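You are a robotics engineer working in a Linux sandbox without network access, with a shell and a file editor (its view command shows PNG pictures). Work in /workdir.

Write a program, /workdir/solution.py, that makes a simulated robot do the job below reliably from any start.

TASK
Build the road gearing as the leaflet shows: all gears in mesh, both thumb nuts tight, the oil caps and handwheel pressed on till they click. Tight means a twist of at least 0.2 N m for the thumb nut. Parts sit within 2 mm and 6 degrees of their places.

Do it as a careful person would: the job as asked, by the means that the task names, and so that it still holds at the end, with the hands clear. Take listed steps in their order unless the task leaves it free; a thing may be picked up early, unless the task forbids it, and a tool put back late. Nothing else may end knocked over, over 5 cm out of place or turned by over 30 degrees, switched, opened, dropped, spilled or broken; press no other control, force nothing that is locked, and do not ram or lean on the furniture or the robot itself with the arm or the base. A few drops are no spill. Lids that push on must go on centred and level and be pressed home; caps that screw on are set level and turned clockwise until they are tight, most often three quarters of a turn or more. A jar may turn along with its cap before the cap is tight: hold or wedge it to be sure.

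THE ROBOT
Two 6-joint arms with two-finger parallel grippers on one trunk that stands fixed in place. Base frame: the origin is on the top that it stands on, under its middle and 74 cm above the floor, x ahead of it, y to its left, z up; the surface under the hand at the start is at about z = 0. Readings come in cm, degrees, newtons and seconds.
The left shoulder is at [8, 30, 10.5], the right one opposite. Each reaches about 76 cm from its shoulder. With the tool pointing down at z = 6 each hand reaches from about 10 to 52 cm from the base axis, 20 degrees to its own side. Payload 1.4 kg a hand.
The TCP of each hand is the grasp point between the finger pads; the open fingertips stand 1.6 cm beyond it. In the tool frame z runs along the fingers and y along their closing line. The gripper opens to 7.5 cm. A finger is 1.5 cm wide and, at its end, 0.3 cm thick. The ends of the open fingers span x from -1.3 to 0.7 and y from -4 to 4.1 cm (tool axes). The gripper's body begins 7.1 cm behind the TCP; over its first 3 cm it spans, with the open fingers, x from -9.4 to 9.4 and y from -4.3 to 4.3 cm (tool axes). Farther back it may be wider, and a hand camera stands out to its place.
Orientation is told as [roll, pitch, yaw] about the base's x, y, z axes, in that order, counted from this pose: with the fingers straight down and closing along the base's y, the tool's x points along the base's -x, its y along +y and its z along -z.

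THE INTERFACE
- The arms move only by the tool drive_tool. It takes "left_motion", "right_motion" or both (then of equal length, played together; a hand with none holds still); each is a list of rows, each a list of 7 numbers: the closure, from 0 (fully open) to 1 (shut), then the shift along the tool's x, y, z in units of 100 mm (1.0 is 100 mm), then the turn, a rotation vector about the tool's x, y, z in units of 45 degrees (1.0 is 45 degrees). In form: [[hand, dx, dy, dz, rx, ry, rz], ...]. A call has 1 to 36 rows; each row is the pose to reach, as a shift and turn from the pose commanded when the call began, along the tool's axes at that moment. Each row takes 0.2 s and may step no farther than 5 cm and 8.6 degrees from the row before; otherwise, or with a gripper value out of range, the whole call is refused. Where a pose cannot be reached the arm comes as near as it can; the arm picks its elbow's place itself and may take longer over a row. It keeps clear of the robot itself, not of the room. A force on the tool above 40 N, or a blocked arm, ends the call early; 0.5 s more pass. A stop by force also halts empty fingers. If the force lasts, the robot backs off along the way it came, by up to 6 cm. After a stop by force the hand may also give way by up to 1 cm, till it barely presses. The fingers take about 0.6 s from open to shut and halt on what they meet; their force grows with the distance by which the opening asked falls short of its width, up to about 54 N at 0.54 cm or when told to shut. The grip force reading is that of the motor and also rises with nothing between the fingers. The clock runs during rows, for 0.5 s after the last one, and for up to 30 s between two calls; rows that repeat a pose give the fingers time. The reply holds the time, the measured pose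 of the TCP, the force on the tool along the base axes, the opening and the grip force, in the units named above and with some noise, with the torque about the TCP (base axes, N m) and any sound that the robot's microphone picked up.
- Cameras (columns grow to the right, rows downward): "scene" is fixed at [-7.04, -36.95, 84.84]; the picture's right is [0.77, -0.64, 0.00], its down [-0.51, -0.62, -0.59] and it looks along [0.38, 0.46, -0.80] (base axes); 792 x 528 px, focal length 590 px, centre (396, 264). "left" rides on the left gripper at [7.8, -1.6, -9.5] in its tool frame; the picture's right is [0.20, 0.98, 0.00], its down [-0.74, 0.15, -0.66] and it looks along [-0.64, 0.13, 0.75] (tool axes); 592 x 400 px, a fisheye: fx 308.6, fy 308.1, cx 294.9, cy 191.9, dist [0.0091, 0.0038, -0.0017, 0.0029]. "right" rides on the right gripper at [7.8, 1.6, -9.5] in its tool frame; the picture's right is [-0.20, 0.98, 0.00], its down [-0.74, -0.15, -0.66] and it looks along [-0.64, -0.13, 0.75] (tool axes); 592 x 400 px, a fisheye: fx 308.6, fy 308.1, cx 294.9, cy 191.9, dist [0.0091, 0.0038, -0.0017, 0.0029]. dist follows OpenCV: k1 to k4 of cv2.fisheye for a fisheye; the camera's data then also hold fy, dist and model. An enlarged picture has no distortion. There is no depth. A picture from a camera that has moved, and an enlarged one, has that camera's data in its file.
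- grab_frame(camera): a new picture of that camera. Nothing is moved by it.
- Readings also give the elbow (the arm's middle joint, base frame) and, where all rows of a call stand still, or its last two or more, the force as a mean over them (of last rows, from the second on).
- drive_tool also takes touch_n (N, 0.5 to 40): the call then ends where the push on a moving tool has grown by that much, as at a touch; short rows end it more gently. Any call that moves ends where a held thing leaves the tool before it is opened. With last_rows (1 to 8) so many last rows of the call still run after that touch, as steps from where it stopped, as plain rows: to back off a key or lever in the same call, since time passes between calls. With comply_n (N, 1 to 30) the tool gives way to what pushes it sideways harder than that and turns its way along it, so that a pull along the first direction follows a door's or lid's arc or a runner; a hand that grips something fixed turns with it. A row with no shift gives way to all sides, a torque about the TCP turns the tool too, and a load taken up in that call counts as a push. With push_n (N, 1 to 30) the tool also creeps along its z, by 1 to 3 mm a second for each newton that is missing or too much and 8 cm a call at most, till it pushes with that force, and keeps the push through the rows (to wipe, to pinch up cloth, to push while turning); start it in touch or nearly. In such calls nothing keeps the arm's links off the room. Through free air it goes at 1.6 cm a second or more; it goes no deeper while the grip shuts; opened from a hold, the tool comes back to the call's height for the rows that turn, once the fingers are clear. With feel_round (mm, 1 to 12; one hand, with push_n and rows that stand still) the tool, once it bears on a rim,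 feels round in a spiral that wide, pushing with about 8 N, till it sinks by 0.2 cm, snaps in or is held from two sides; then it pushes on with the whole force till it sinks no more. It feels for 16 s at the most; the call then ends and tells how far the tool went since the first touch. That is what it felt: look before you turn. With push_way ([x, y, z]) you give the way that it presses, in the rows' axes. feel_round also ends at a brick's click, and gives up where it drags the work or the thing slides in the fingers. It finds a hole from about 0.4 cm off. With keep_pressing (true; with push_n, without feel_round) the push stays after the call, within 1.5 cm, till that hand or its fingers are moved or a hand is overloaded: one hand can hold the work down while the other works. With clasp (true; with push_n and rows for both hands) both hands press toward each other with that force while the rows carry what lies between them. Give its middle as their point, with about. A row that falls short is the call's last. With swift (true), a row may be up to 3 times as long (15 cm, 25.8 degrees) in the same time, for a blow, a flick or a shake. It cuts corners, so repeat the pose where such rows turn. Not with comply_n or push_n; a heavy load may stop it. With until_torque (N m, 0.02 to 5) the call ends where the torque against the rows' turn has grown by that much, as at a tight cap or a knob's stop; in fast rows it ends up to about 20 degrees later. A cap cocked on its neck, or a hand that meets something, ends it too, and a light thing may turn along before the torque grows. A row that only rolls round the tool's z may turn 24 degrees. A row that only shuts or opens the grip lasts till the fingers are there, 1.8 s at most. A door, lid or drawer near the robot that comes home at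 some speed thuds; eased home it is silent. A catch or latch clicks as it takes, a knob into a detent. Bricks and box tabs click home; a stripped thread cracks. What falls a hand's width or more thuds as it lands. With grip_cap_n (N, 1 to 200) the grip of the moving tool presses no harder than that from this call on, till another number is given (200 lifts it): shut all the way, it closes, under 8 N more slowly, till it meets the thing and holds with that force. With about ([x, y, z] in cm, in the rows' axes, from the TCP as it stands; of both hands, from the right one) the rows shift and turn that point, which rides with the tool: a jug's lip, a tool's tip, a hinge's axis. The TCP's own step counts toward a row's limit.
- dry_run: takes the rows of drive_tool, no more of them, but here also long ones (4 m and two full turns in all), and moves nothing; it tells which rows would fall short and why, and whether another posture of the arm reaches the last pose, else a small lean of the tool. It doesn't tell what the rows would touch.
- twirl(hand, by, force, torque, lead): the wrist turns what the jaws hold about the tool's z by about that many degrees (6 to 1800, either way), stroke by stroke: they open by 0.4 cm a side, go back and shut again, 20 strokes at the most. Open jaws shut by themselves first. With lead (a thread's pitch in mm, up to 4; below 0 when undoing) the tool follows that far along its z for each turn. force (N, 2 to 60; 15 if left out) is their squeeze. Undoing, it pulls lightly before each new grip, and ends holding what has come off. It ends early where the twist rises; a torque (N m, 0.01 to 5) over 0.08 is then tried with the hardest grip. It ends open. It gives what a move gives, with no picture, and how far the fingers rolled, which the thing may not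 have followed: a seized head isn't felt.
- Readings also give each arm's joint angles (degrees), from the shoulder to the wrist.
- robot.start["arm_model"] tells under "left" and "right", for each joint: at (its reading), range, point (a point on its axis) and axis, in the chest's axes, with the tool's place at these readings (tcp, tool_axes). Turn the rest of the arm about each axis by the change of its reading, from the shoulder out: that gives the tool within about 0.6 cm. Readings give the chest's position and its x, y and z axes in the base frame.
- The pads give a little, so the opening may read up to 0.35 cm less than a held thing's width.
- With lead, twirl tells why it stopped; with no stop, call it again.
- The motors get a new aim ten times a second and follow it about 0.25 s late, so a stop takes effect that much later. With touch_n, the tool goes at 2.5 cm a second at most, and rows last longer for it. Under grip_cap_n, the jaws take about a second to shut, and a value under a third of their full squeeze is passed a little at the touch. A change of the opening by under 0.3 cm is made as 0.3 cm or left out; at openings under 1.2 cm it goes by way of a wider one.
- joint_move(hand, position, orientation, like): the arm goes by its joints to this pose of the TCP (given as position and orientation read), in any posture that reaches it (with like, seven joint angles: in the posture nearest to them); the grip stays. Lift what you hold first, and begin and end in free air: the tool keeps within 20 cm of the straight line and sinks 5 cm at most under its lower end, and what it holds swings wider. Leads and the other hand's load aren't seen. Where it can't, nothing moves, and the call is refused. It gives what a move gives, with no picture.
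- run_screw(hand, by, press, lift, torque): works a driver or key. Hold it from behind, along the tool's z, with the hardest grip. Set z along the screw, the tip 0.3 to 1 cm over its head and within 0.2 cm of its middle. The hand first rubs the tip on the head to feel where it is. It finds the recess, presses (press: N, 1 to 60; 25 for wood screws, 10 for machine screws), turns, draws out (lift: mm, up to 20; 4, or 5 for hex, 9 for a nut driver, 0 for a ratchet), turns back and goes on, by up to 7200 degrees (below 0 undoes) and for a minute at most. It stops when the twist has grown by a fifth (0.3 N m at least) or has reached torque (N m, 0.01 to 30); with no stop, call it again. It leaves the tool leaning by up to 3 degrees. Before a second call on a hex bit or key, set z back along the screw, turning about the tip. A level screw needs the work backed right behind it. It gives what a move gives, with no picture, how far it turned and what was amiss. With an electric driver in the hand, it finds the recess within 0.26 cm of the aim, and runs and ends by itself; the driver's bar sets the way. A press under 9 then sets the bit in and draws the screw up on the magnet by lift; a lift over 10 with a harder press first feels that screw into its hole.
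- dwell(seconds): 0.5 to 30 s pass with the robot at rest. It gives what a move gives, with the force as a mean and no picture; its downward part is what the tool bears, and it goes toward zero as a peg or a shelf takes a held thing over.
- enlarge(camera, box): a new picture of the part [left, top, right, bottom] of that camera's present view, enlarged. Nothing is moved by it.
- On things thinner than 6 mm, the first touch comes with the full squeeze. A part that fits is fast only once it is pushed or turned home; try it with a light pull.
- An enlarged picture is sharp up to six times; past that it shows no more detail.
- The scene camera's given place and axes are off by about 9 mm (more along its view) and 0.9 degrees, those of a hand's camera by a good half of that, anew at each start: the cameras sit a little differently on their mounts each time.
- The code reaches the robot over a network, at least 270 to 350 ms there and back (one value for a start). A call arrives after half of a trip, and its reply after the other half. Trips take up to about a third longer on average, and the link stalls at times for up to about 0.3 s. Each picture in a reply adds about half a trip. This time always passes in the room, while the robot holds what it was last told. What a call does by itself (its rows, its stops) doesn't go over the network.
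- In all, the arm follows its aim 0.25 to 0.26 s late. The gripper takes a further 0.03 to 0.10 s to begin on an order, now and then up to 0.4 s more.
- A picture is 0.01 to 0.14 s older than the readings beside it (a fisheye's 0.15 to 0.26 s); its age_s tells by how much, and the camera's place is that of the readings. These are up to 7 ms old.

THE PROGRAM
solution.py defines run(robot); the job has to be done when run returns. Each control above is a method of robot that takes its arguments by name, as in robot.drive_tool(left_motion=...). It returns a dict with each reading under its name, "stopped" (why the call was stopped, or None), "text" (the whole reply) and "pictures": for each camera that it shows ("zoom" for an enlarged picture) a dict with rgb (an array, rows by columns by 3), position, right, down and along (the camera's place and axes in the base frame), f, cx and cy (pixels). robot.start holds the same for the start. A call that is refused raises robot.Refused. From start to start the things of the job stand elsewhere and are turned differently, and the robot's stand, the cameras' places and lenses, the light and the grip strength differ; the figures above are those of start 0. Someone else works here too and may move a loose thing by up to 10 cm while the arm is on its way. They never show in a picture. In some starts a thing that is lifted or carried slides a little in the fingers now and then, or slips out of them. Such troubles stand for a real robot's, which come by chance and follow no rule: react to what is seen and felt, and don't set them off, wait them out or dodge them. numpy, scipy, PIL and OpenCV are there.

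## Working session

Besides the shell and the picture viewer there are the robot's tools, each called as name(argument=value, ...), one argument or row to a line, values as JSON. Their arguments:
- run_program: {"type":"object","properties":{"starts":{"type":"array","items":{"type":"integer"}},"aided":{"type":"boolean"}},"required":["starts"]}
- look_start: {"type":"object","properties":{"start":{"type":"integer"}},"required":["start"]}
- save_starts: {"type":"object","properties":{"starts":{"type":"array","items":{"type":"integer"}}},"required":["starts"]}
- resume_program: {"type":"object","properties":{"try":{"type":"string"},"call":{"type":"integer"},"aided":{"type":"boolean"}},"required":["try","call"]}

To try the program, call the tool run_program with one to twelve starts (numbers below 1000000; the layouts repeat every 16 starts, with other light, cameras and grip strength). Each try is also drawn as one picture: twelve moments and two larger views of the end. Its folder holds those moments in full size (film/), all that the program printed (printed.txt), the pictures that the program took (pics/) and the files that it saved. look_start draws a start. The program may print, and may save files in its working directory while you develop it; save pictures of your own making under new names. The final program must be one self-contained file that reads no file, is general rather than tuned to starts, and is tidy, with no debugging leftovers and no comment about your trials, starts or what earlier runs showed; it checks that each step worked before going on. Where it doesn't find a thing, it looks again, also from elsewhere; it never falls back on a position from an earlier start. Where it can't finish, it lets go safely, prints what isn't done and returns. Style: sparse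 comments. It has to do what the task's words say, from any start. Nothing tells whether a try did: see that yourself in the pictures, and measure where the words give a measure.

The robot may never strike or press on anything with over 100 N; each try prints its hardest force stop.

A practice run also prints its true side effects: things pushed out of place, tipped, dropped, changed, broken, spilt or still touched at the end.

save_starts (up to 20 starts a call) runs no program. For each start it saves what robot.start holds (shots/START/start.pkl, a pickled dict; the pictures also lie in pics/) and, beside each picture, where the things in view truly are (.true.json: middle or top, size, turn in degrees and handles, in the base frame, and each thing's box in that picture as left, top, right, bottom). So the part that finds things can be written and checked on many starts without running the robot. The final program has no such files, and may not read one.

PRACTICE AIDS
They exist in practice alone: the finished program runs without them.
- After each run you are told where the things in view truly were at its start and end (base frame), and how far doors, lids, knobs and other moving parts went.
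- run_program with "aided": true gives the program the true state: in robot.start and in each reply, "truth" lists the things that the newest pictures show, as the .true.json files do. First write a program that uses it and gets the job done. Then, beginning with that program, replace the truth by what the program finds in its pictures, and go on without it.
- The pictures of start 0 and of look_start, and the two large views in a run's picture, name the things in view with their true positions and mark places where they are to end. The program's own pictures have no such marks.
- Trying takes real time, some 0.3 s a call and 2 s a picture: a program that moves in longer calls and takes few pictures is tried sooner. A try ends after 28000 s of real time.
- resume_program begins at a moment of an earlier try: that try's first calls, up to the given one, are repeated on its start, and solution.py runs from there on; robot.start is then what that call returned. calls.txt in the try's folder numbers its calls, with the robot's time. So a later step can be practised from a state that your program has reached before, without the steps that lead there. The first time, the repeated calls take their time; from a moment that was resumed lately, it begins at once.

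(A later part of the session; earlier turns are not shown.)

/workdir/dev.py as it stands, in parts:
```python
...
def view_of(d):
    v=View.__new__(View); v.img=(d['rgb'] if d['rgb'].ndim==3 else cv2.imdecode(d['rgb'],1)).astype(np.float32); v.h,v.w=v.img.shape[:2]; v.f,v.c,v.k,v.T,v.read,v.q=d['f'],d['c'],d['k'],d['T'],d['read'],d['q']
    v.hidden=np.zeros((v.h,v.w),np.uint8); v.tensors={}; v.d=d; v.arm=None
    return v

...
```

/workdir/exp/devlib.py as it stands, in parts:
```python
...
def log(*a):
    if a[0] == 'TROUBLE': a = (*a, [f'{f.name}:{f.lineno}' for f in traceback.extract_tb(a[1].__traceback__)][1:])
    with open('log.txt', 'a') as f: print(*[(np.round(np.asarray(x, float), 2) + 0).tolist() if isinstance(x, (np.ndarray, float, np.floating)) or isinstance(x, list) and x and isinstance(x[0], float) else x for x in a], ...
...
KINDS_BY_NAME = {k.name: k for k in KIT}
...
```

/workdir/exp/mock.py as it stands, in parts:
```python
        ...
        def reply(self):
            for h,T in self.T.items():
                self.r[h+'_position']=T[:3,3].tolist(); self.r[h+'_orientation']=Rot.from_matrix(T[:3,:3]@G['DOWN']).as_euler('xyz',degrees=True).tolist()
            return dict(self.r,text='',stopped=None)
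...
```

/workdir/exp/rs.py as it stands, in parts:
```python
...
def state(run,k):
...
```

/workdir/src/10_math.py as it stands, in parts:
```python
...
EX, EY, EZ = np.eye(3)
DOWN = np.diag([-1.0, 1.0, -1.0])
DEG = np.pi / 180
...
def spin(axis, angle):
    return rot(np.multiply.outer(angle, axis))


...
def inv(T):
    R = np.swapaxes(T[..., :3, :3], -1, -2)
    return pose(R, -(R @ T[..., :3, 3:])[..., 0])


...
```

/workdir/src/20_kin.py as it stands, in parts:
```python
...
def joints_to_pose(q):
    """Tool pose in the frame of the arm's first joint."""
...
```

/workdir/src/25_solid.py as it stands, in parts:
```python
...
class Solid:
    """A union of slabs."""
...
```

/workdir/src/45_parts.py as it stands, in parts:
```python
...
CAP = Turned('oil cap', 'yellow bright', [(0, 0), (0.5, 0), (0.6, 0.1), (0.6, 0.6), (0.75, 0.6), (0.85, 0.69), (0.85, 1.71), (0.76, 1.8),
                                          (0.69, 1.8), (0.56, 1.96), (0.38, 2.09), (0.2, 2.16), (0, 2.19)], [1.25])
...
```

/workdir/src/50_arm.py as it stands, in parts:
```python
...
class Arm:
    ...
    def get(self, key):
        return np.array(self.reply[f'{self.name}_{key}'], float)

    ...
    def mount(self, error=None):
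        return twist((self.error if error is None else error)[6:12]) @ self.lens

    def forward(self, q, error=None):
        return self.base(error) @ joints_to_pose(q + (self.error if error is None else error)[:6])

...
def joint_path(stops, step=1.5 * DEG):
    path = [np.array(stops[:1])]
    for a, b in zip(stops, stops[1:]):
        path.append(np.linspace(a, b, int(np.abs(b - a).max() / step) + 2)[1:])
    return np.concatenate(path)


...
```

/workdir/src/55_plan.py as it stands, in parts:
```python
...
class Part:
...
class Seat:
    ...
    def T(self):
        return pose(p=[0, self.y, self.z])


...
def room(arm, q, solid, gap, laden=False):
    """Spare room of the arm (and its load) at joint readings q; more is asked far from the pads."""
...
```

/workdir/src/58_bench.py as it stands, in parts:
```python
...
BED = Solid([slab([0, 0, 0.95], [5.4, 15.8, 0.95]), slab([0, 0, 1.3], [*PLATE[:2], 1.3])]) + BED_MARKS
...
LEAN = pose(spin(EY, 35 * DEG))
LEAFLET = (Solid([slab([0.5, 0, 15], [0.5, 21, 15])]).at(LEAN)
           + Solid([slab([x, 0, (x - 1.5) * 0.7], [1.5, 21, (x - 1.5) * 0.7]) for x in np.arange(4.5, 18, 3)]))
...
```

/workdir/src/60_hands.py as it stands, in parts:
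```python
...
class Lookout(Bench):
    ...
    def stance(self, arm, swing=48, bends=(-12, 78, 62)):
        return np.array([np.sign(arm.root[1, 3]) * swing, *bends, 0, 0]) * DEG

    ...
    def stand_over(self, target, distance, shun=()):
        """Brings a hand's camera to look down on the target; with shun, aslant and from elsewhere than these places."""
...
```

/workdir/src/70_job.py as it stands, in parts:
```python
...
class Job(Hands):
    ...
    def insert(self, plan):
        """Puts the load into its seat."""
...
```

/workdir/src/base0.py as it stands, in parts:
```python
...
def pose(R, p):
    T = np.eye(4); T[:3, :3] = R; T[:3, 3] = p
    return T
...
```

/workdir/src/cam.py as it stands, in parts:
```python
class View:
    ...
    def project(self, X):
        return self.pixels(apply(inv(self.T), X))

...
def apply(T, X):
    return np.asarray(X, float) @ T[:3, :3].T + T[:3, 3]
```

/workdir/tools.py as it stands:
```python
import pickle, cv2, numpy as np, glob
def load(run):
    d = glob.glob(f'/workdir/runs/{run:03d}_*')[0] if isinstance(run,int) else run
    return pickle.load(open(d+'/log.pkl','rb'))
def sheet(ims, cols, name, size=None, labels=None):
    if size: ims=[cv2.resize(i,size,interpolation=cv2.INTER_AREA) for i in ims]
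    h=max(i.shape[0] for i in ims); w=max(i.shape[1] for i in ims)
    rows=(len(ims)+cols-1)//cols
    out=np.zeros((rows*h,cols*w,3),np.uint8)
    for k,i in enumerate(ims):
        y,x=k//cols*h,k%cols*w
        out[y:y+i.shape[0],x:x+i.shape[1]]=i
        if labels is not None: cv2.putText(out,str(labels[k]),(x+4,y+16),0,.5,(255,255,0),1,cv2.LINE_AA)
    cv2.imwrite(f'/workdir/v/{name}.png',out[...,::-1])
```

```bash
cd /workdir && cat src/50_arm.py; sed -n '1015,1050p' runs/028_start220/log.txt | grep -vE "^ +(guess|found)" | cut -c1-110
```

```text
# ---------------------------------------------------------------- an arm

ERROR_SPREAD = np.array([0.02, 0.012, 0.025, 0.045, 0.045, 0.045] + [0.55] * 3 + [0.007] * 3 + [1.8, 1.8, 1.0])
MODEL_NOISE = np.diag([0.1] * 3 + [0.25 * DEG] * 3) ** 2
LAG, CAUTION, UNREACHED = 0.2 * DEG, 0.8, 'out of reach'
STIFFNESS = 100 * np.array([80, 80, 80, 10, 10, 10.0])


class Arm:
    """One arm. Its poses are true ones in the world; error holds the joints' offsets, the camera's and the stand's."""

    def __init__(self, robot, name):
        self.robot, self.name, self.reply = robot, name, robot.start
        model = robot.start['arm_model'][name]
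        self.root = pose(p=np.add([*model['point'][0][:2], model['point'][1][2]], [0, 0, robot.start['chest position'][2]]))
        span = np.array(model['range'], float)[[0, 1, 3, 4, 5, 6]] - np.array([0, 0, 0, 0, 90, 0])[:, None]
        span *= np.sign([model['axis'][0][2], 1, 1, 1, 1, 1])[:, None]
        self.low, self.high = span.min(1) * DEG, span.max(1) * DEG
        self.low[2] = max(self.low[2], BEND + 8 * DEG)
        self.first = View(robot.start['pictures'][name])
        self.lens = inv(self.reading()) @ self.first.read
        self.station = np.eye(4)
        self.error, self.spread = np.zeros(15), np.diag(ERROR_SPREAD ** 2)
        self.sightings, self.mount_seen = [], None
        self.fix = np.eye(4)
        self.command = self.reading()
        self.opening, self.squeeze = FULL_GAP, None
        self.load = self.hold = self.held_gap = None
        self.clicked, self.shunned, self.caution, self.beside = False, [], CAUTION, Solid([])

    def get(self, key):
        return np.array(self.reply[f'{self.name}_{key}'], float)

    def reading(self):
        roll, pitch, yaw = self.get('orientation') * DEG
        return pose(spin(EZ, yaw) @ spin(EY, pitch) @ spin(EX, roll) @ DOWN, self.get('position'))

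    def read_joints(self, T):
        return pose_to_joints(inv(self.root) @ T)

    @property
    def q(self):
        return self.read_joints(self.reading())

    @property
    def gap(self):
        return float(self.get('finger_gap'))

    def base(self, error=None):
        return self.station @ self.root @ pose(p=(self.error if error is None else error)[12:])

    def mount(self, error=None):
        return twist((self.error if error is None else error)[6:12]) @ self.lens

    def forward(self, q, error=None):
        return self.base(error) @ joints_to_pose(q + (self.error if error is None else error)[:6])

    def inverse(self, T):
        return pose_to_joints(inv(self.base()) @ T) - self.error[:6]

    def slack(self, q):
        return np.nan_to_num(np.minimum(q - self.low, self.high - q).min(-1), nan=-1.0)

    @property
    def T(self):
        return self.forward(self.q) @ self.fix

    def strain(self, q, point, force):
        """How far beyond q the soft joints must aim for a point of the tool to push with that force."""
        here = apply(self.forward(q), point)
        return np.stack([(apply(self.forward(q + 1e-5 * d), point) - here) @ force for d in np.eye(6)], -1) / (1e-5 * STIFFNESS)

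    def camera_misfit(self, error, q, T):
        return untwist(inv(T) @ self.forward(q, error) @ self.mount(error))

    def calibrate(self):
        q, T, root = (np.array(a) for a in zip(*self.sightings))

        def residuals(e):
            r = (root @ self.camera_misfit(e, q, T)[..., None])[..., 0]
            r = r / np.maximum(1, norm(r) / 4)[:, None] ** 0.5
            seen = [] if self.mount_seen is None else self.mount_seen[1] @ (e[6:12] - self.mount_seen[0])
            return np.concatenate([r.ravel(), e / ERROR_SPREAD, seen])
        for _ in range(3):
            r = residuals(self.error)
            J = np.stack([(residuals(self.error + 1e-5 * d) - r) / 1e-5 for d in np.eye(15)], 1)
            self.spread = np.linalg.inv(J.T @ J)
            self.error = self.error - self.spread @ J.T @ r

    def sight_fingers(self, views):
        """Learns the camera's place from the open fingers, which stand still while the ground changes."""
        view = copy.copy(views[0])
        view.img, view.T = np.mean([v.img for v in views], 0), self.lens
        view.hidden, view.tensors = np.zeros_like(view.hidden), {}
        z = np.concatenate([np.linspace(1.35, -1.0, 16), np.linspace(-1.35, -3.5, 20)])
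        edge = [np.stack([0.6 + 0 * z, FULL_GAP / 2 + finger_thickness(z + dz), z + dz], 1) for dz in (0, 0.01)]
        X = np.concatenate([edge[0], grid([0.55], FULL_GAP / 2 + np.array([0.02, 0.08, 0.14]), [TIP])])
        D = np.concatenate([unit(edge[1] - edge[0]), np.tile(-EY, (3, 1))])
        c = Contour(np.concatenate([X, X * [1, -1, 1]]), np.concatenate([D, D * [-1, 1, -1]]))
        T = search(view, np.eye(4), np.eye(4), c, [1.6, 1.6, 1.6, 0, 0, 0], 4000)
        fit = refine(view, T, np.eye(4), np.diag(2 * ERROR_SPREAD[6:12]) ** 2, lambda _: c, [3, 2, 1.5], np.eye(4), 0.5)
        if fit.support > 0.7:
            self.mount_seen = untwist(inv(fit.T)), np.linalg.cholesky(np.linalg.inv(fit.cov)).T
        return fit

    def camera_doubt(self, q):
        T = self.forward(q) @ self.mount()
        J = np.stack([self.camera_misfit(self.error + 1e-5 * d, q, T) / 1e-5 for d in np.eye(15)], 1)
        return J @ self.spread @ J.T + MODEL_NOISE

    def picture(self, box=None):
        if box is None:
            view = View(self.robot.grab_frame(camera=self.name)['pictures'][self.name], self)
        else:
            view = View(self.robot.enlarge(camera=self.name, box=[int(round(b)) for b in box])['pictures']['zoom'], self)
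        view.q = self.read_joints(view.read @ inv(self.lens))
        view.T = self.forward(view.q) @ self.fix @ self.mount()
        return view

    def zoom(self, centre, radius):
        """An enlarged picture of a ball in the world, or None where it is out of view."""
        view = self.first
        view.T = self.T @ self.mount()
        size = np.array([view.w, view.h])
        uv, half = view.project(centre), np.clip(radius * view.scale(centre), 40, view.h / 2 - 1)
        if not view.inside(uv, 3):
            return None
        uv = np.clip(uv, half, size - half)
        return self.picture([*(uv - half), *(uv + half)])

    def shade(self, view):
        """Marks as hidden what the hand and its load cover in one of its own views."""
        tool = view.T @ inv(self.mount())
        for X in [*hand_hulls(self.gap), *(self.load.kind.solid.at(self.hold).corners() if self.load else ())]:
            view.paint(view.hidden, apply(tool, X), 0.012 * view.f[0])
        return view

    def localise(self, view):
        """Corrects the view and the arm's pose by the bed plate, if enough of it shows. Gives the doubt that is left."""
        doubt = 2 * self.camera_doubt(view.q)
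        vague = np.sqrt(np.trace(doubt[3:, 3:])) > 2.1 * DEG
        believed, view.T = view.T, self.forward(view.q) @ self.mount()
        rough = find_bed(view, [0, 0], 22, yaws(3, 13, -12)) if vague else None
        fit = sight_bed(view, doubt, [40, 25, 14, 7, 4, 2.5, 2] if vague else [12, 6, 3.5, 2.5, 2], np.eye(4) if rough is None else rough)
        log('  bed', fit.count, fit.support)
        if fit.count < (200 if vague else 20) or fit.support < (0.7 if vague else 0.5 if fit.count < 50 else 0.35):
            view.T = believed
            return doubt
        if fit.count > 140 and all(np.abs(view.q - s[0]).max() > 6 * DEG for s in self.sightings):
            self.sightings.append((view.q, fit.T, np.linalg.cholesky(np.linalg.inv(MODEL_NOISE + 4 * fit.cov)).T))
            self.calibrate()
        self.seen_at(view, fit.T)
        return 4 * fit.cov

    def seen_at(self, view, T):
        view.T, self.fix = T, inv(self.forward(view.q)) @ T @ inv(self.mount())

    def rows(self, poses):
        steps = untwist(inv(self.command) @ np.array(poses))
        wide = np.flatnonzero(norm(steps[:, 3:]) > 165 * DEG)
        return [[float(x) for x in (1 - self.opening / FULL_GAP, *(s[:3] / 10), *(s[3:] / (45 * DEG)))]
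                for s in (steps[:wide[0]] if len(wide) else steps)]

    def drive(self, poses, **options):
        """Plays poses (as the robot reads them), one a row. Returns why it stopped, or None."""
        poses = list(poses)
        if self.squeeze is not None:
            options['grip_cap_n'] = self.squeeze
        while poses:
            rows = self.rows(poses[:36])
            self.reply = self.robot.drive_tool(**{f'{self.name}_motion': rows}, **options)
            self.command, poses = poses[len(rows) - 1], poses[len(rows):]
            self.clicked |= any(sound in str(self.reply.get('heard')) for sound in ('snap', 'click'))
            stopped = self.reply['stopped'] or (UNREACHED if UNREACHED in self.reply['text'] else None)
            if stopped:
                log('  stopped:', stopped[:150], self.get('contact_force'))
                self.command = self.reading()
            if stopped == UNREACHED:
                self.caution = min(self.caution + 0.4, 2.0)
            if self.load and self.gap < self.held_gap - 0.5:
                raise Trouble(f'the {self.load.kind.name} slipped out of the fingers')
            if stopped:
                return stopped
        return None

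    def play(self, path, pace=3.5, rest=1, **options):
        """Follows a dense path of joint readings, easing in and out; pace is in cm a row."""
        poses = self.root @ joints_to_pose(path)
        hops = untwist(inv(poses[:-1]) @ poses[1:])
        effort = np.maximum(norm(hops[:, :3]) / pace, norm(hops[:, 3:]) / min(7.5 * DEG, pace * 4 * DEG))
        length = np.concatenate([[0], np.cumsum(effort + 1e-9)])
        n = int(np.ceil(length[-1])) + (2 if length[-1] > 1.5 else 0)
        speed = np.minimum(np.minimum(np.arange(1, n + 1), np.arange(n, 0, -1)) / 2, 1)
        marks = np.cumsum(speed) / speed.sum() * length[-1]
        q = np.stack([np.interp(marks, length, path[:, j]) for j in range(6)], 1)
        poses = list(self.root @ joints_to_pose(q))
        return self.drive(poses + poses[-1:] * rest, **options)

    def follow(self, path, pace, learn=0.45, **options):
        """Plays a path a little ahead of the joints' friction, and learns from where a free move comes to rest."""
        lead = LAG * np.clip(np.diff(path, axis=0) / np.abs(np.diff(path, axis=0)).max(1, initial=1e-9)[:, None] * 12, -1, 1)
        stopped = self.play(np.vstack([self.read_joints(self.command), path[1:] + lead]), pace, **options)
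        if learn and not stopped:
            felt = self.root @ joints_to_pose(self.q + lead[-1])
            self.command = self.command @ twist(learn * untwist(inv(self.command) @ felt))
        return stopped

    def travel(self, stops, pace=3.5):
        """Goes by joints through the given joint readings."""
        self.fix = np.eye(4)
        stopped = self.follow(joint_path([self.q, *stops]), pace)
        if stopped:
            raise Trouble(f'the {self.name} arm was stopped: {stopped}')

    def trace(self, poses, pace=1.5, **options):
        """Goes through true poses that lie close together."""
        path = self.inverse(np.array(poses) @ inv(self.fix))
        if self.slack(path).min() < 0:
            raise Trouble(f'the {self.name} arm is at its limit')
        return self.follow(path, pace, **options)

    def move(self, *stops, pace=1.5, **options):
        """Goes in straight lines through true poses."""
        return self.trace(line([self.T, *stops]), pace, **options)

    def lift(self, by):
        """Goes straight up, as far as the joints allow."""
        poses = shifted(self.T, np.linspace(0, by, 24)[:, None] * EZ)
        poses = poses[np.cumprod(self.slack(self.inverse(poses @ inv(self.fix))) > 0) > 0]
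        if len(poses) > 1:
            self.trace(poses, 1.0, learn=0)

    def sink(self, T, pace, **options):
        """Goes plumb down to T, without righting what it is off to the side."""
        return self.trace(line([shifted(T, max((self.T - T)[2, 3], 0.1) * EZ), T]), pace, **options)

    def approach(self, T, points, within=0.06, tries=3):
        """Comes down on T till points of the tool are where they belong, with the joints lagging as they will farther down."""
        for _ in range(tries):
            stopped = self.move(shifted(T, 0.6 * EZ), learn=0) or self.sink(T, 0.5, learn=0.75)
            if stopped:
                self.shunned.append(self.inverse(T))
                raise Trouble(f'the {self.name} arm was stopped: {stopped}')
            if np.max(norm((apply(self.T, points) - apply(T, points)) * [1, 1, 0.3])) < within:
                break

    def lean(self, q, point, forces):
        """Aims beyond the joint readings q, so that a point of the tool pushes down with these forces in turn."""
        return self.drive([self.root @ joints_to_pose(q + self.strain(q, point, -f * EZ)) for f in forces])

    def grip(self, opening, squeeze=None):
        self.opening, self.squeeze = float(np.clip(opening, 0, FULL_GAP)), squeeze or self.squeeze
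        return self.drive([self.command] * 2)


def joint_path(stops, step=1.5 * DEG):
    path = [np.array(stops[:1])]
    for a, b in zip(stops, stops[1:]):
        path.append(np.linspace(a, b, int(np.abs(b - a).max() / step) + 2)[1:])
    return np.concatenate(path)


def line(stops, step=0.4):
    poses = [stops[0]]
    for a, b in zip(stops, stops[1:]):
        d = untwist(inv(a) @ b)
        poses += list(a @ twist(np.linspace(0, d, int(max(norm(d[:3]), 12 * norm(d[3:])) / step) + 2)[1:]))
    return np.array(poses)


  bed 72 1.0
  bridge 7 0.5
  sight [0.18, 0.06, 0.0] [-0.01, 0.25, -0.04]
   #374 sight
   #375 hunt
   #376 hunt
   #377 hunt
EXAMINE oil cap [10.45, -10.32, 1.74] nothing 0.1
sweep [33.0, 26.25, 0.0] ['oil cap']
   #378 explore
  stopped: stopped in row 11 (left hand): the force on the tool passed its limit at 40 N (the readings are fro
  stopped: stopped in row 6 (left hand): the force on the tool passed its limit at 40 N (the readings are from
  bed 86 0.88
  bridge 20 0.91
  sight [0.04, 0.05, -0.01] [0.08, -0.11, -0.25]
   #391 sight
  bed 0 0.0
  bridge 0 0.0
  sight [0.0, 0.0, 0.0] [0.0, 0.0, 0.0]
   #392 sight
  bed 111 0.92
  bridge 153 0.64
```

```bash
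cd /workdir && cat > exp/l2.py <<'EOF'
import sys; sys.path.insert(0,'exp')
from rs import *
from tools import load
L=pickle.load(open('runs/028_start220/log.pkl','rb'))
job=state('028_start220',17)
for k in (377,378,391,392,393):
    d=L[k]; print(k,d['tag'],d.get('h'),d['call'],(d['q']/DEG).round(0), d['tool'][:3,3].round(1), d['tool'][:3,2].round(2), 'cam', d['T'][:3,3].round(1))
EOF
./py exp/l2.py; ./show 028_start220 "378 391 392" 3 560; cat src/20_kin.py | sed -n 1,44p
```

```text
377 hunt right 1006 [ 24.  17. 108.  37.  30. -60.] [ 10.2 -13.9   7. ] [ 0.04  0.55 -0.83] cam [  4.2 -14.4  17.6]
378 explore left 1009 [ 17.  39.  56.  71. -15.  91.] [29.9 26.7 13.3] [ 0.33 -0.17 -0.93] cam [29.9 21.8 25.4]
391 sight left 1015 [  4.  25.  91.  61. -14. 101.] [20.7 15.2  6.7] [ 0.1  -0.24 -0.97] cam [23.3 10.9 18.8]
392 sight left 1018 [-0. 23. 93. 53. -6. 60.] [19.7 14.7  5.6] [ 0.2  -0.11 -0.97] cam [15.1  8.2 16. ]
393 sight left 1021 [ 19.  31.  92.  64. -45.  82.] [20.  18.4  9. ] [ 0.18 -0.7  -0.69] cam [21.1 20.9 21.9]
# ---------------------------------------------------------------- kinematics

UPPER, FORE, BEND, WRIST, SHOULDER = 26.4, 25.224, 13.76 * DEG, 7.4, 2.0
TCP = np.array([4.4, 0.0, 16.63])


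def joints_to_pose(q):
    """Tool pose in the frame of the arm's first joint."""
    q0, q1, q2, q3, q4, q5 = np.moveaxis(np.asarray(q, float), -1, 0)
    a, b = q1 + q2 - BEND, q1 + q2 + q3
    r = SHOULDER + UPPER * np.sin(q1) + FORE * np.sin(a) + WRIST * np.sin(b)
    z = UPPER * np.cos(q1) + FORE * np.cos(a) + WRIST * np.cos(b)
    R = spin(EZ, q0) @ spin(EY, b - np.pi) @ spin(EX, q4) @ spin(EZ, q5) @ DOWN
    return pose(R, np.stack([r * np.cos(q0), r * np.sin(q0), z], -1) + R @ TCP)


def pose_to_joints(T):
    W = T[..., :3, 3] - T[..., :3, :3] @ TCP
    q0 = heading(W)
    R = spin(EZ, -q0) @ T[..., :3, :3] @ DOWN
    b = np.arctan2(R[..., 0, 2], R[..., 2, 2])
    q4 = -np.arcsin(np.clip(R[..., 1, 2], -1, 1))
    q5 = np.arctan2(R[..., 1, 0], R[..., 1, 1])
    r, z = norm(W[..., :2]) - SHOULDER + WRIST * np.sin(b), W[..., 2] + WRIST * np.cos(b)
    c = (r * r + z * z - UPPER ** 2 - FORE ** 2) / (2 * UPPER * FORE)
    e = np.arccos(np.where(np.abs(c) < 1, c, np.nan))
    q1 = np.arctan2(r, z) - np.arctan2(FORE * np.sin(e), UPPER + FORE * np.cos(e))
    return np.stack([q0, q1, e + BEND, b + np.pi - q1 - e - BEND, q4, q5], -1)


def limb_points(q):
    """Points along the upper arm, the forearm and the wrist, and in the motor that stands out from the wrist."""
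    q0, q1, q2, q3 = np.moveaxis(np.asarray(q, float), -1, 0)[:4]
    out, points = ring(q0), []
    p = SHOULDER * out
    for angle, length, marks in ((q1, UPPER, (0.6, 0.8, 1)), (q1 + q2 - BEND, FORE, (0.2, 0.4, 0.6, 0.8, 1)),
                                 (q1 + q2 + q3, WRIST, (0.5, 1))):
        link = length * (np.sin(angle)[..., None] * out + np.cos(angle)[..., None] * EZ)
        points += [p + m * link for m in marks]
        p = p + link
    motor = p + 6.3 * (np.sin(angle)[..., None] * EZ - np.cos(angle)[..., None] * out)
    return np.stack(points + [motor], -2)
```

View /workdir/v/a.png

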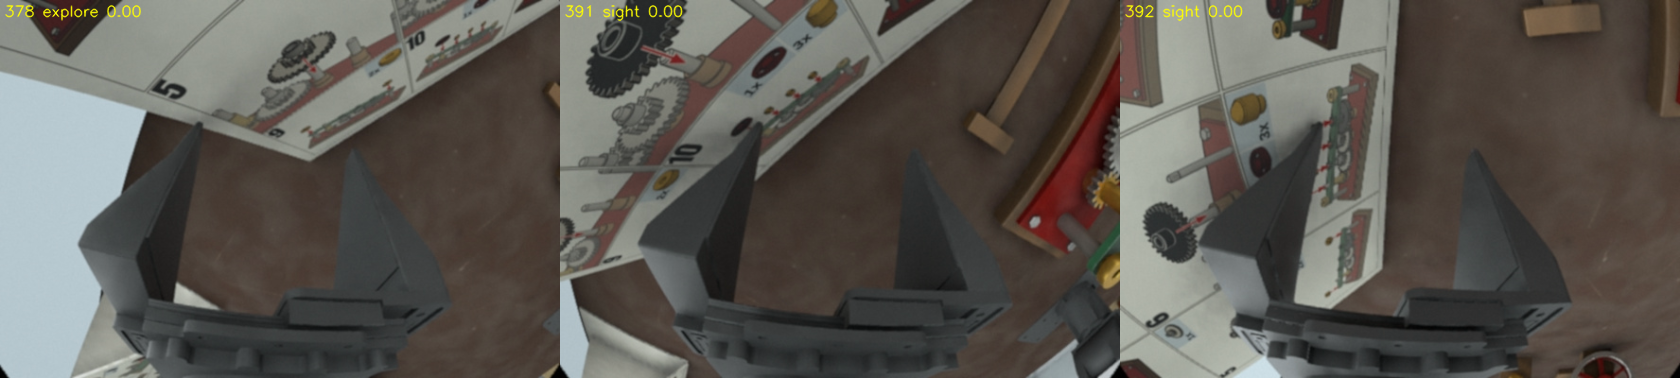

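```bash
cd /workdir && cat > exp/l2.py <<'EOF'
import sys; sys.path.insert(0,'exp')
from rs import *
L=pickle.load(open('runs/028_start220/log.pkl','rb'))
job=state('028_start220',17)
d=L[378]; v=view_of(d)
im=np.ascontiguousarray(v.img[...,::-1].astype(np.uint8))
f=job.furniture; nb=len(BED.slabs); Lf=Solid(f.slabs[nb:nb+len(LEAFLET.slabs)]); T=Lf.T[0]@inv(LEAFLET.T[0])
def seg(a,b,c):
    uv=v.project(np.linspace(a,b,50)); cv2.polylines(im,[uv.round().astype(np.int32)],False,c,1)
C=apply(T@LEAN,[[0,21,0],[0,21,30],[0,-21,30],[0,-21,0]])
print(C.round(1))
for k in range(4): seg(C[k],C[(k+1)%4],(0,0,255))
for x in range(15,50,5): seg([x,15,0],[x,35,0],(0,255,0))
for y in range(15,36,5): seg([15,y,0],[45,y,0],(0,255,0))
cv2.imwrite('v/a.png',cv2.resize(im,None,fx=2,fy=2))
arm=job.arms[0]
class Stop(Exception): pass
def setq(arm,q):
    Tq=arm.root@joints_to_pose(q); R=Tq[:3,:3]@DOWN.T
    yaw=np.arctan2(R[1,0],R[0,0]); pitch=-np.arcsin(R[2,0]); roll=np.arctan2(R[2,1],R[2,2])
    arm.reply=dict(arm.reply); arm.reply[arm.name+'_orientation']=np.array([roll,pitch,yaw])/DEG; arm.reply[arm.name+'_position']=Tq[:3,3]
setq(arm,d['q']); arm.reply['left_finger_gap']=7.5; setq(job.arms[1],job.stance(job.arms[1]))
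job.parts=[Part(KINDS_BY_NAME[n],T_,seat=s or None) for n,T_,s in d['parts']]
def travel(stops,pace=3):
    path=joint_path([arm.q,*stops],4*DEG)
    for q in path:
        F=arm.forward(q); print((q/DEG).round(0),F[:3,3].round(1),'cam',(F@arm.mount())[:3,3].round(1), room(arm,q[None],Lf,7.5).round(1))
    raise Stop
arm.travel=travel
try: job.stand_over(np.array([21.06,12.56,.51]),16+CAP.extent)
except Stop: pass
EOF
./py exp/l2.py; sed -n '1009,1016p' runs/028_start220/calls.txt
```

```text
[[ 25.4  24.4   0. ]
 [ 42.6  24.6  24.6]
 [ 43.1 -17.4  24.6]
 [ 25.9 -17.6   0. ]]
[ 17.  39.  56.  71. -15.  91.] [29.9 26.9 13.3] cam [29.9 21.8 25.4] [2.5]
[ 17.  36.  56.  71. -15.  91.] [29.6 26.9 16.1] cam [29.  21.5 28.1] [3.2]
[ 17.  32.  56.  71. -15.  91.] [29.3 26.7 18.8] cam [28.  21.2 30.7] [3.5]
[ 17.  29.  56.  71. -15.  91.] [28.7 26.6 21.6] cam [26.8 20.8 33.2] [3.5]
[ 15.  30.  59.  70. -15.  90.] [28.3 24.8 19. ] cam [26.8 19.3 30.9] [3.5]
[ 13.  30.  63.  70. -15.  89.] [27.6 23.  16.6] cam [26.6 17.7 28.5] [3.5]
[ 11.  31.  67.  70. -15.  88.] [26.7 21.3 14.2] cam [26.2 16.1 26.2] [2.9]
[  9.  32.  70.  69. -15.  88.] [25.6 19.5 11.8] cam [25.6 14.5 24. ] [2.4]
[  7.  32.  74.  69. -15.  87.] [24.2 17.9  9.6] cam [24.8 12.9 21.8] [2.1]
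[  5.  33.  77.  68. -15.  86.] [22.7 16.3  7.5] cam [23.8 11.3 19.7] [2.1]
[  4.  33.  81.  68. -15.  85.] [20.9 14.8  5.6] cam [22.6  9.8 17.6] [2.4]
1009 2145.5 s grab_frame
1010 2146.1 s enlarge
1011 2147.5 s enlarge
1012 2151.3 s drive_tool
1013 2153.2 s drive_tool
1014 2155.3 s drive_tool
1015 2155.6 s grab_frame
1016 2156.1 s enlarge
```

View /workdir/v/a.png

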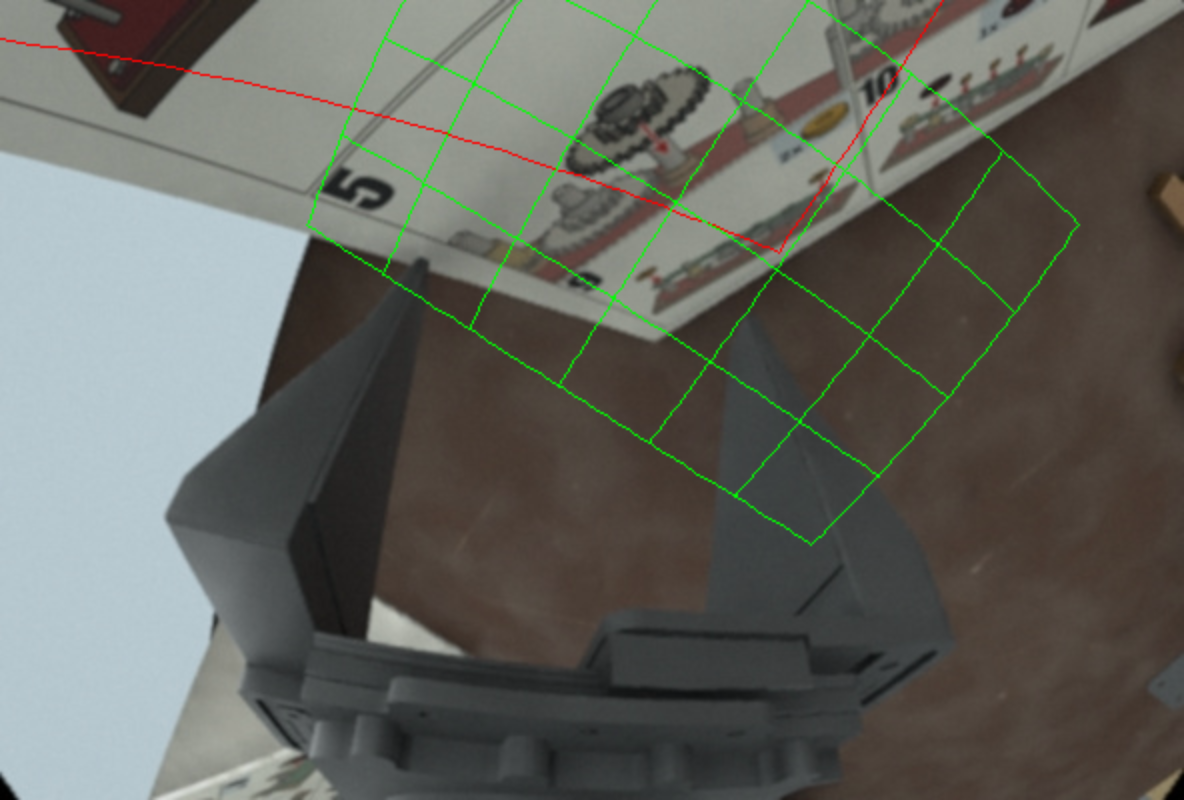

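```bash
cd /workdir && cat > exp/l3.py <<'EOF'
import sys; sys.path.insert(0,'exp')
from rs import *
L=pickle.load(open('runs/028_start220/log.pkl','rb'))
job=state('028_start220',17)
f=job.furniture; nb=len(BED.slabs); Lf=Solid(f.slabs[nb:nb+len(LEAFLET.slabs)]); T=Lf.T[0]@inv(LEAFLET.T[0])
C=apply(T@LEAN,[[0,21,0],[0,21,30],[0,-21,30],[0,-21,0]])
ims=[]
for k,d in enumerate(L[:379]):
    if d['tag'] not in('explore','sight') or 'h' not in d or d['call']<845 and d['tag']!='explore': continue
    if d['tool'][0,3]<18: continue
    v=view_of(d); im=np.ascontiguousarray(v.img[...,::-1].astype(np.uint8))
    for j in range(4):
        uv=v.project(np.linspace(C[j],C[(j+1)%4],50)); cv2.polylines(im,[uv.round().astype(np.int32)],False,(0,0,255),2)
    cv2.putText(im,f"{k} {d['call']} {d['h']} {d['tool'][:3,3].round(0)}",(5,20),0,.6,(0,255,255),2); ims.append(cv2.resize(im,(444,300),interpolation=cv2.INTER_AREA))
ims=ims[:16]
cv2.imwrite('v/a.png',np.vstack([np.hstack(ims[k:k+4]+[np.zeros_like(ims[0])]*(4-len(ims[k:k+4]))) for k in range(0,len(ims),4)]))
EOF
./py exp/l3.py
```

```text
(no output)
```

View /workdir/v/a.png

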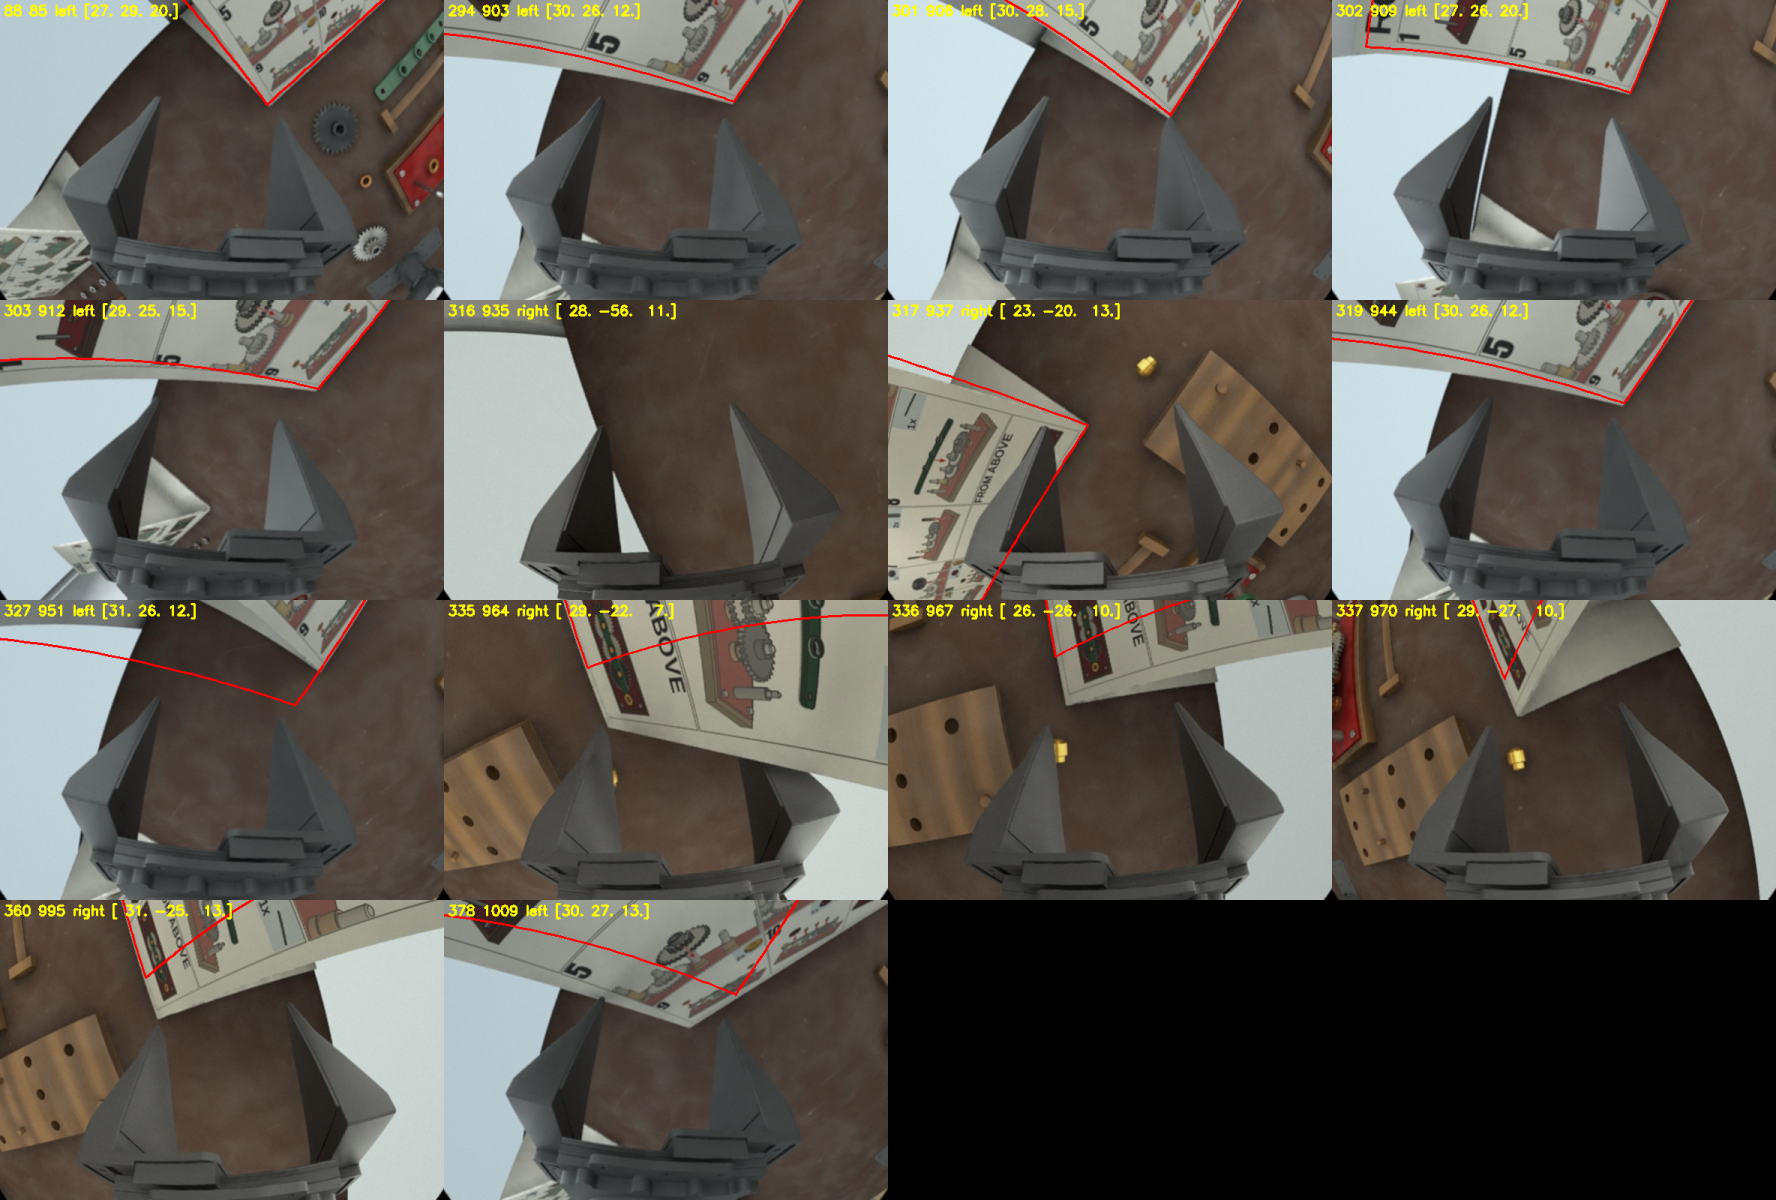

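```bash
cd /workdir && cat > exp/l3.py <<'EOF'
import sys; sys.path.insert(0,'exp')
from rs import *
import glob
L=pickle.load(open('runs/028_start220/log.pkl','rb'))
def leaf(job):
    f=job.furniture; nb=len(BED.slabs); Lf=Solid(f.slabs[nb:nb+len(LEAFLET.slabs)]); return Lf.T[0]@inv(LEAFLET.T[0])
job=state('028_start220',17); T=leaf(job)
def draw(im,v,T):
    for lean,c in ((20,(255,0,0)),(25,(0,160,0)),(30,(0,200,255)),(35,(0,0,255))):
        C=apply(T@pose(spin(EY,lean*DEG)),[[0,21,0],[0,21,29.7],[0,-21,29.7],[0,-21,0]])
        for j in range(4):
            uv=v.project(np.linspace(C[j],C[(j+1)%4],50)); cv2.polylines(im,[uv.round().astype(np.int32)],False,c,1)
ims=[]
for k in (88,303,317):
    v=view_of(L[k]); im=np.ascontiguousarray(v.img[...,::-1].astype(np.uint8)); draw(im,v,T); ims.append(im)
for r in ('028_start212','028_start213','028_start221'):
    job=state(r,0); im=cv2.imread(sorted(glob.glob(f'runs/{r}/pics/*scene.png'))[1]); draw(im,job.scene,leaf(job))
    x0=200 if r.endswith('221') else 0
    ims.append(im[:400,x0:x0+592])
cv2.imwrite('v/a.png',np.vstack([np.hstack(ims[:3]),np.hstack(ims[3:])]))
EOF
./py exp/l3.py; grep -l -i "leaflet\|sheet" shots/*/pics/*.true.json | head -3; cat shots/0/pics/*scene.true.json | head -c 600
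```

```text
{"time_s": 0.0, "things": [{"name": "stub axle", "centre": [34.5, -11.8, 3.7], "size": [1.2, 1.2, 6.5], "yaw": -90.0, "tilt": 0, "foot_top_z": [0.4, 6.9], "box": [491, 327, 503, 349]}, {"name": "stub axle", "centre": [34.5, -16.0, 3.7], "size": [1.2, 1.2, 6.5], "yaw": -90.0, "tilt": 0, "foot_top_z": [0.4, 6.9], "box": [510, 345, 524, 368]}, {"name": "stub axle", "centre": [34.5, -20.2, 3.7], "size": [1.2, 1.2, 6.5], "yaw": -90.0, "tilt": 0, "foot_top_z": [0.4, 6.9]}, {"name": "pinion shaft", "centre": [55.7, -19.8, 4.1], "size": [3.5, 3.5, 8.1], "yaw": 64.0, "tilt": 0, "foot_top_z": [0.0, 8.1]
```

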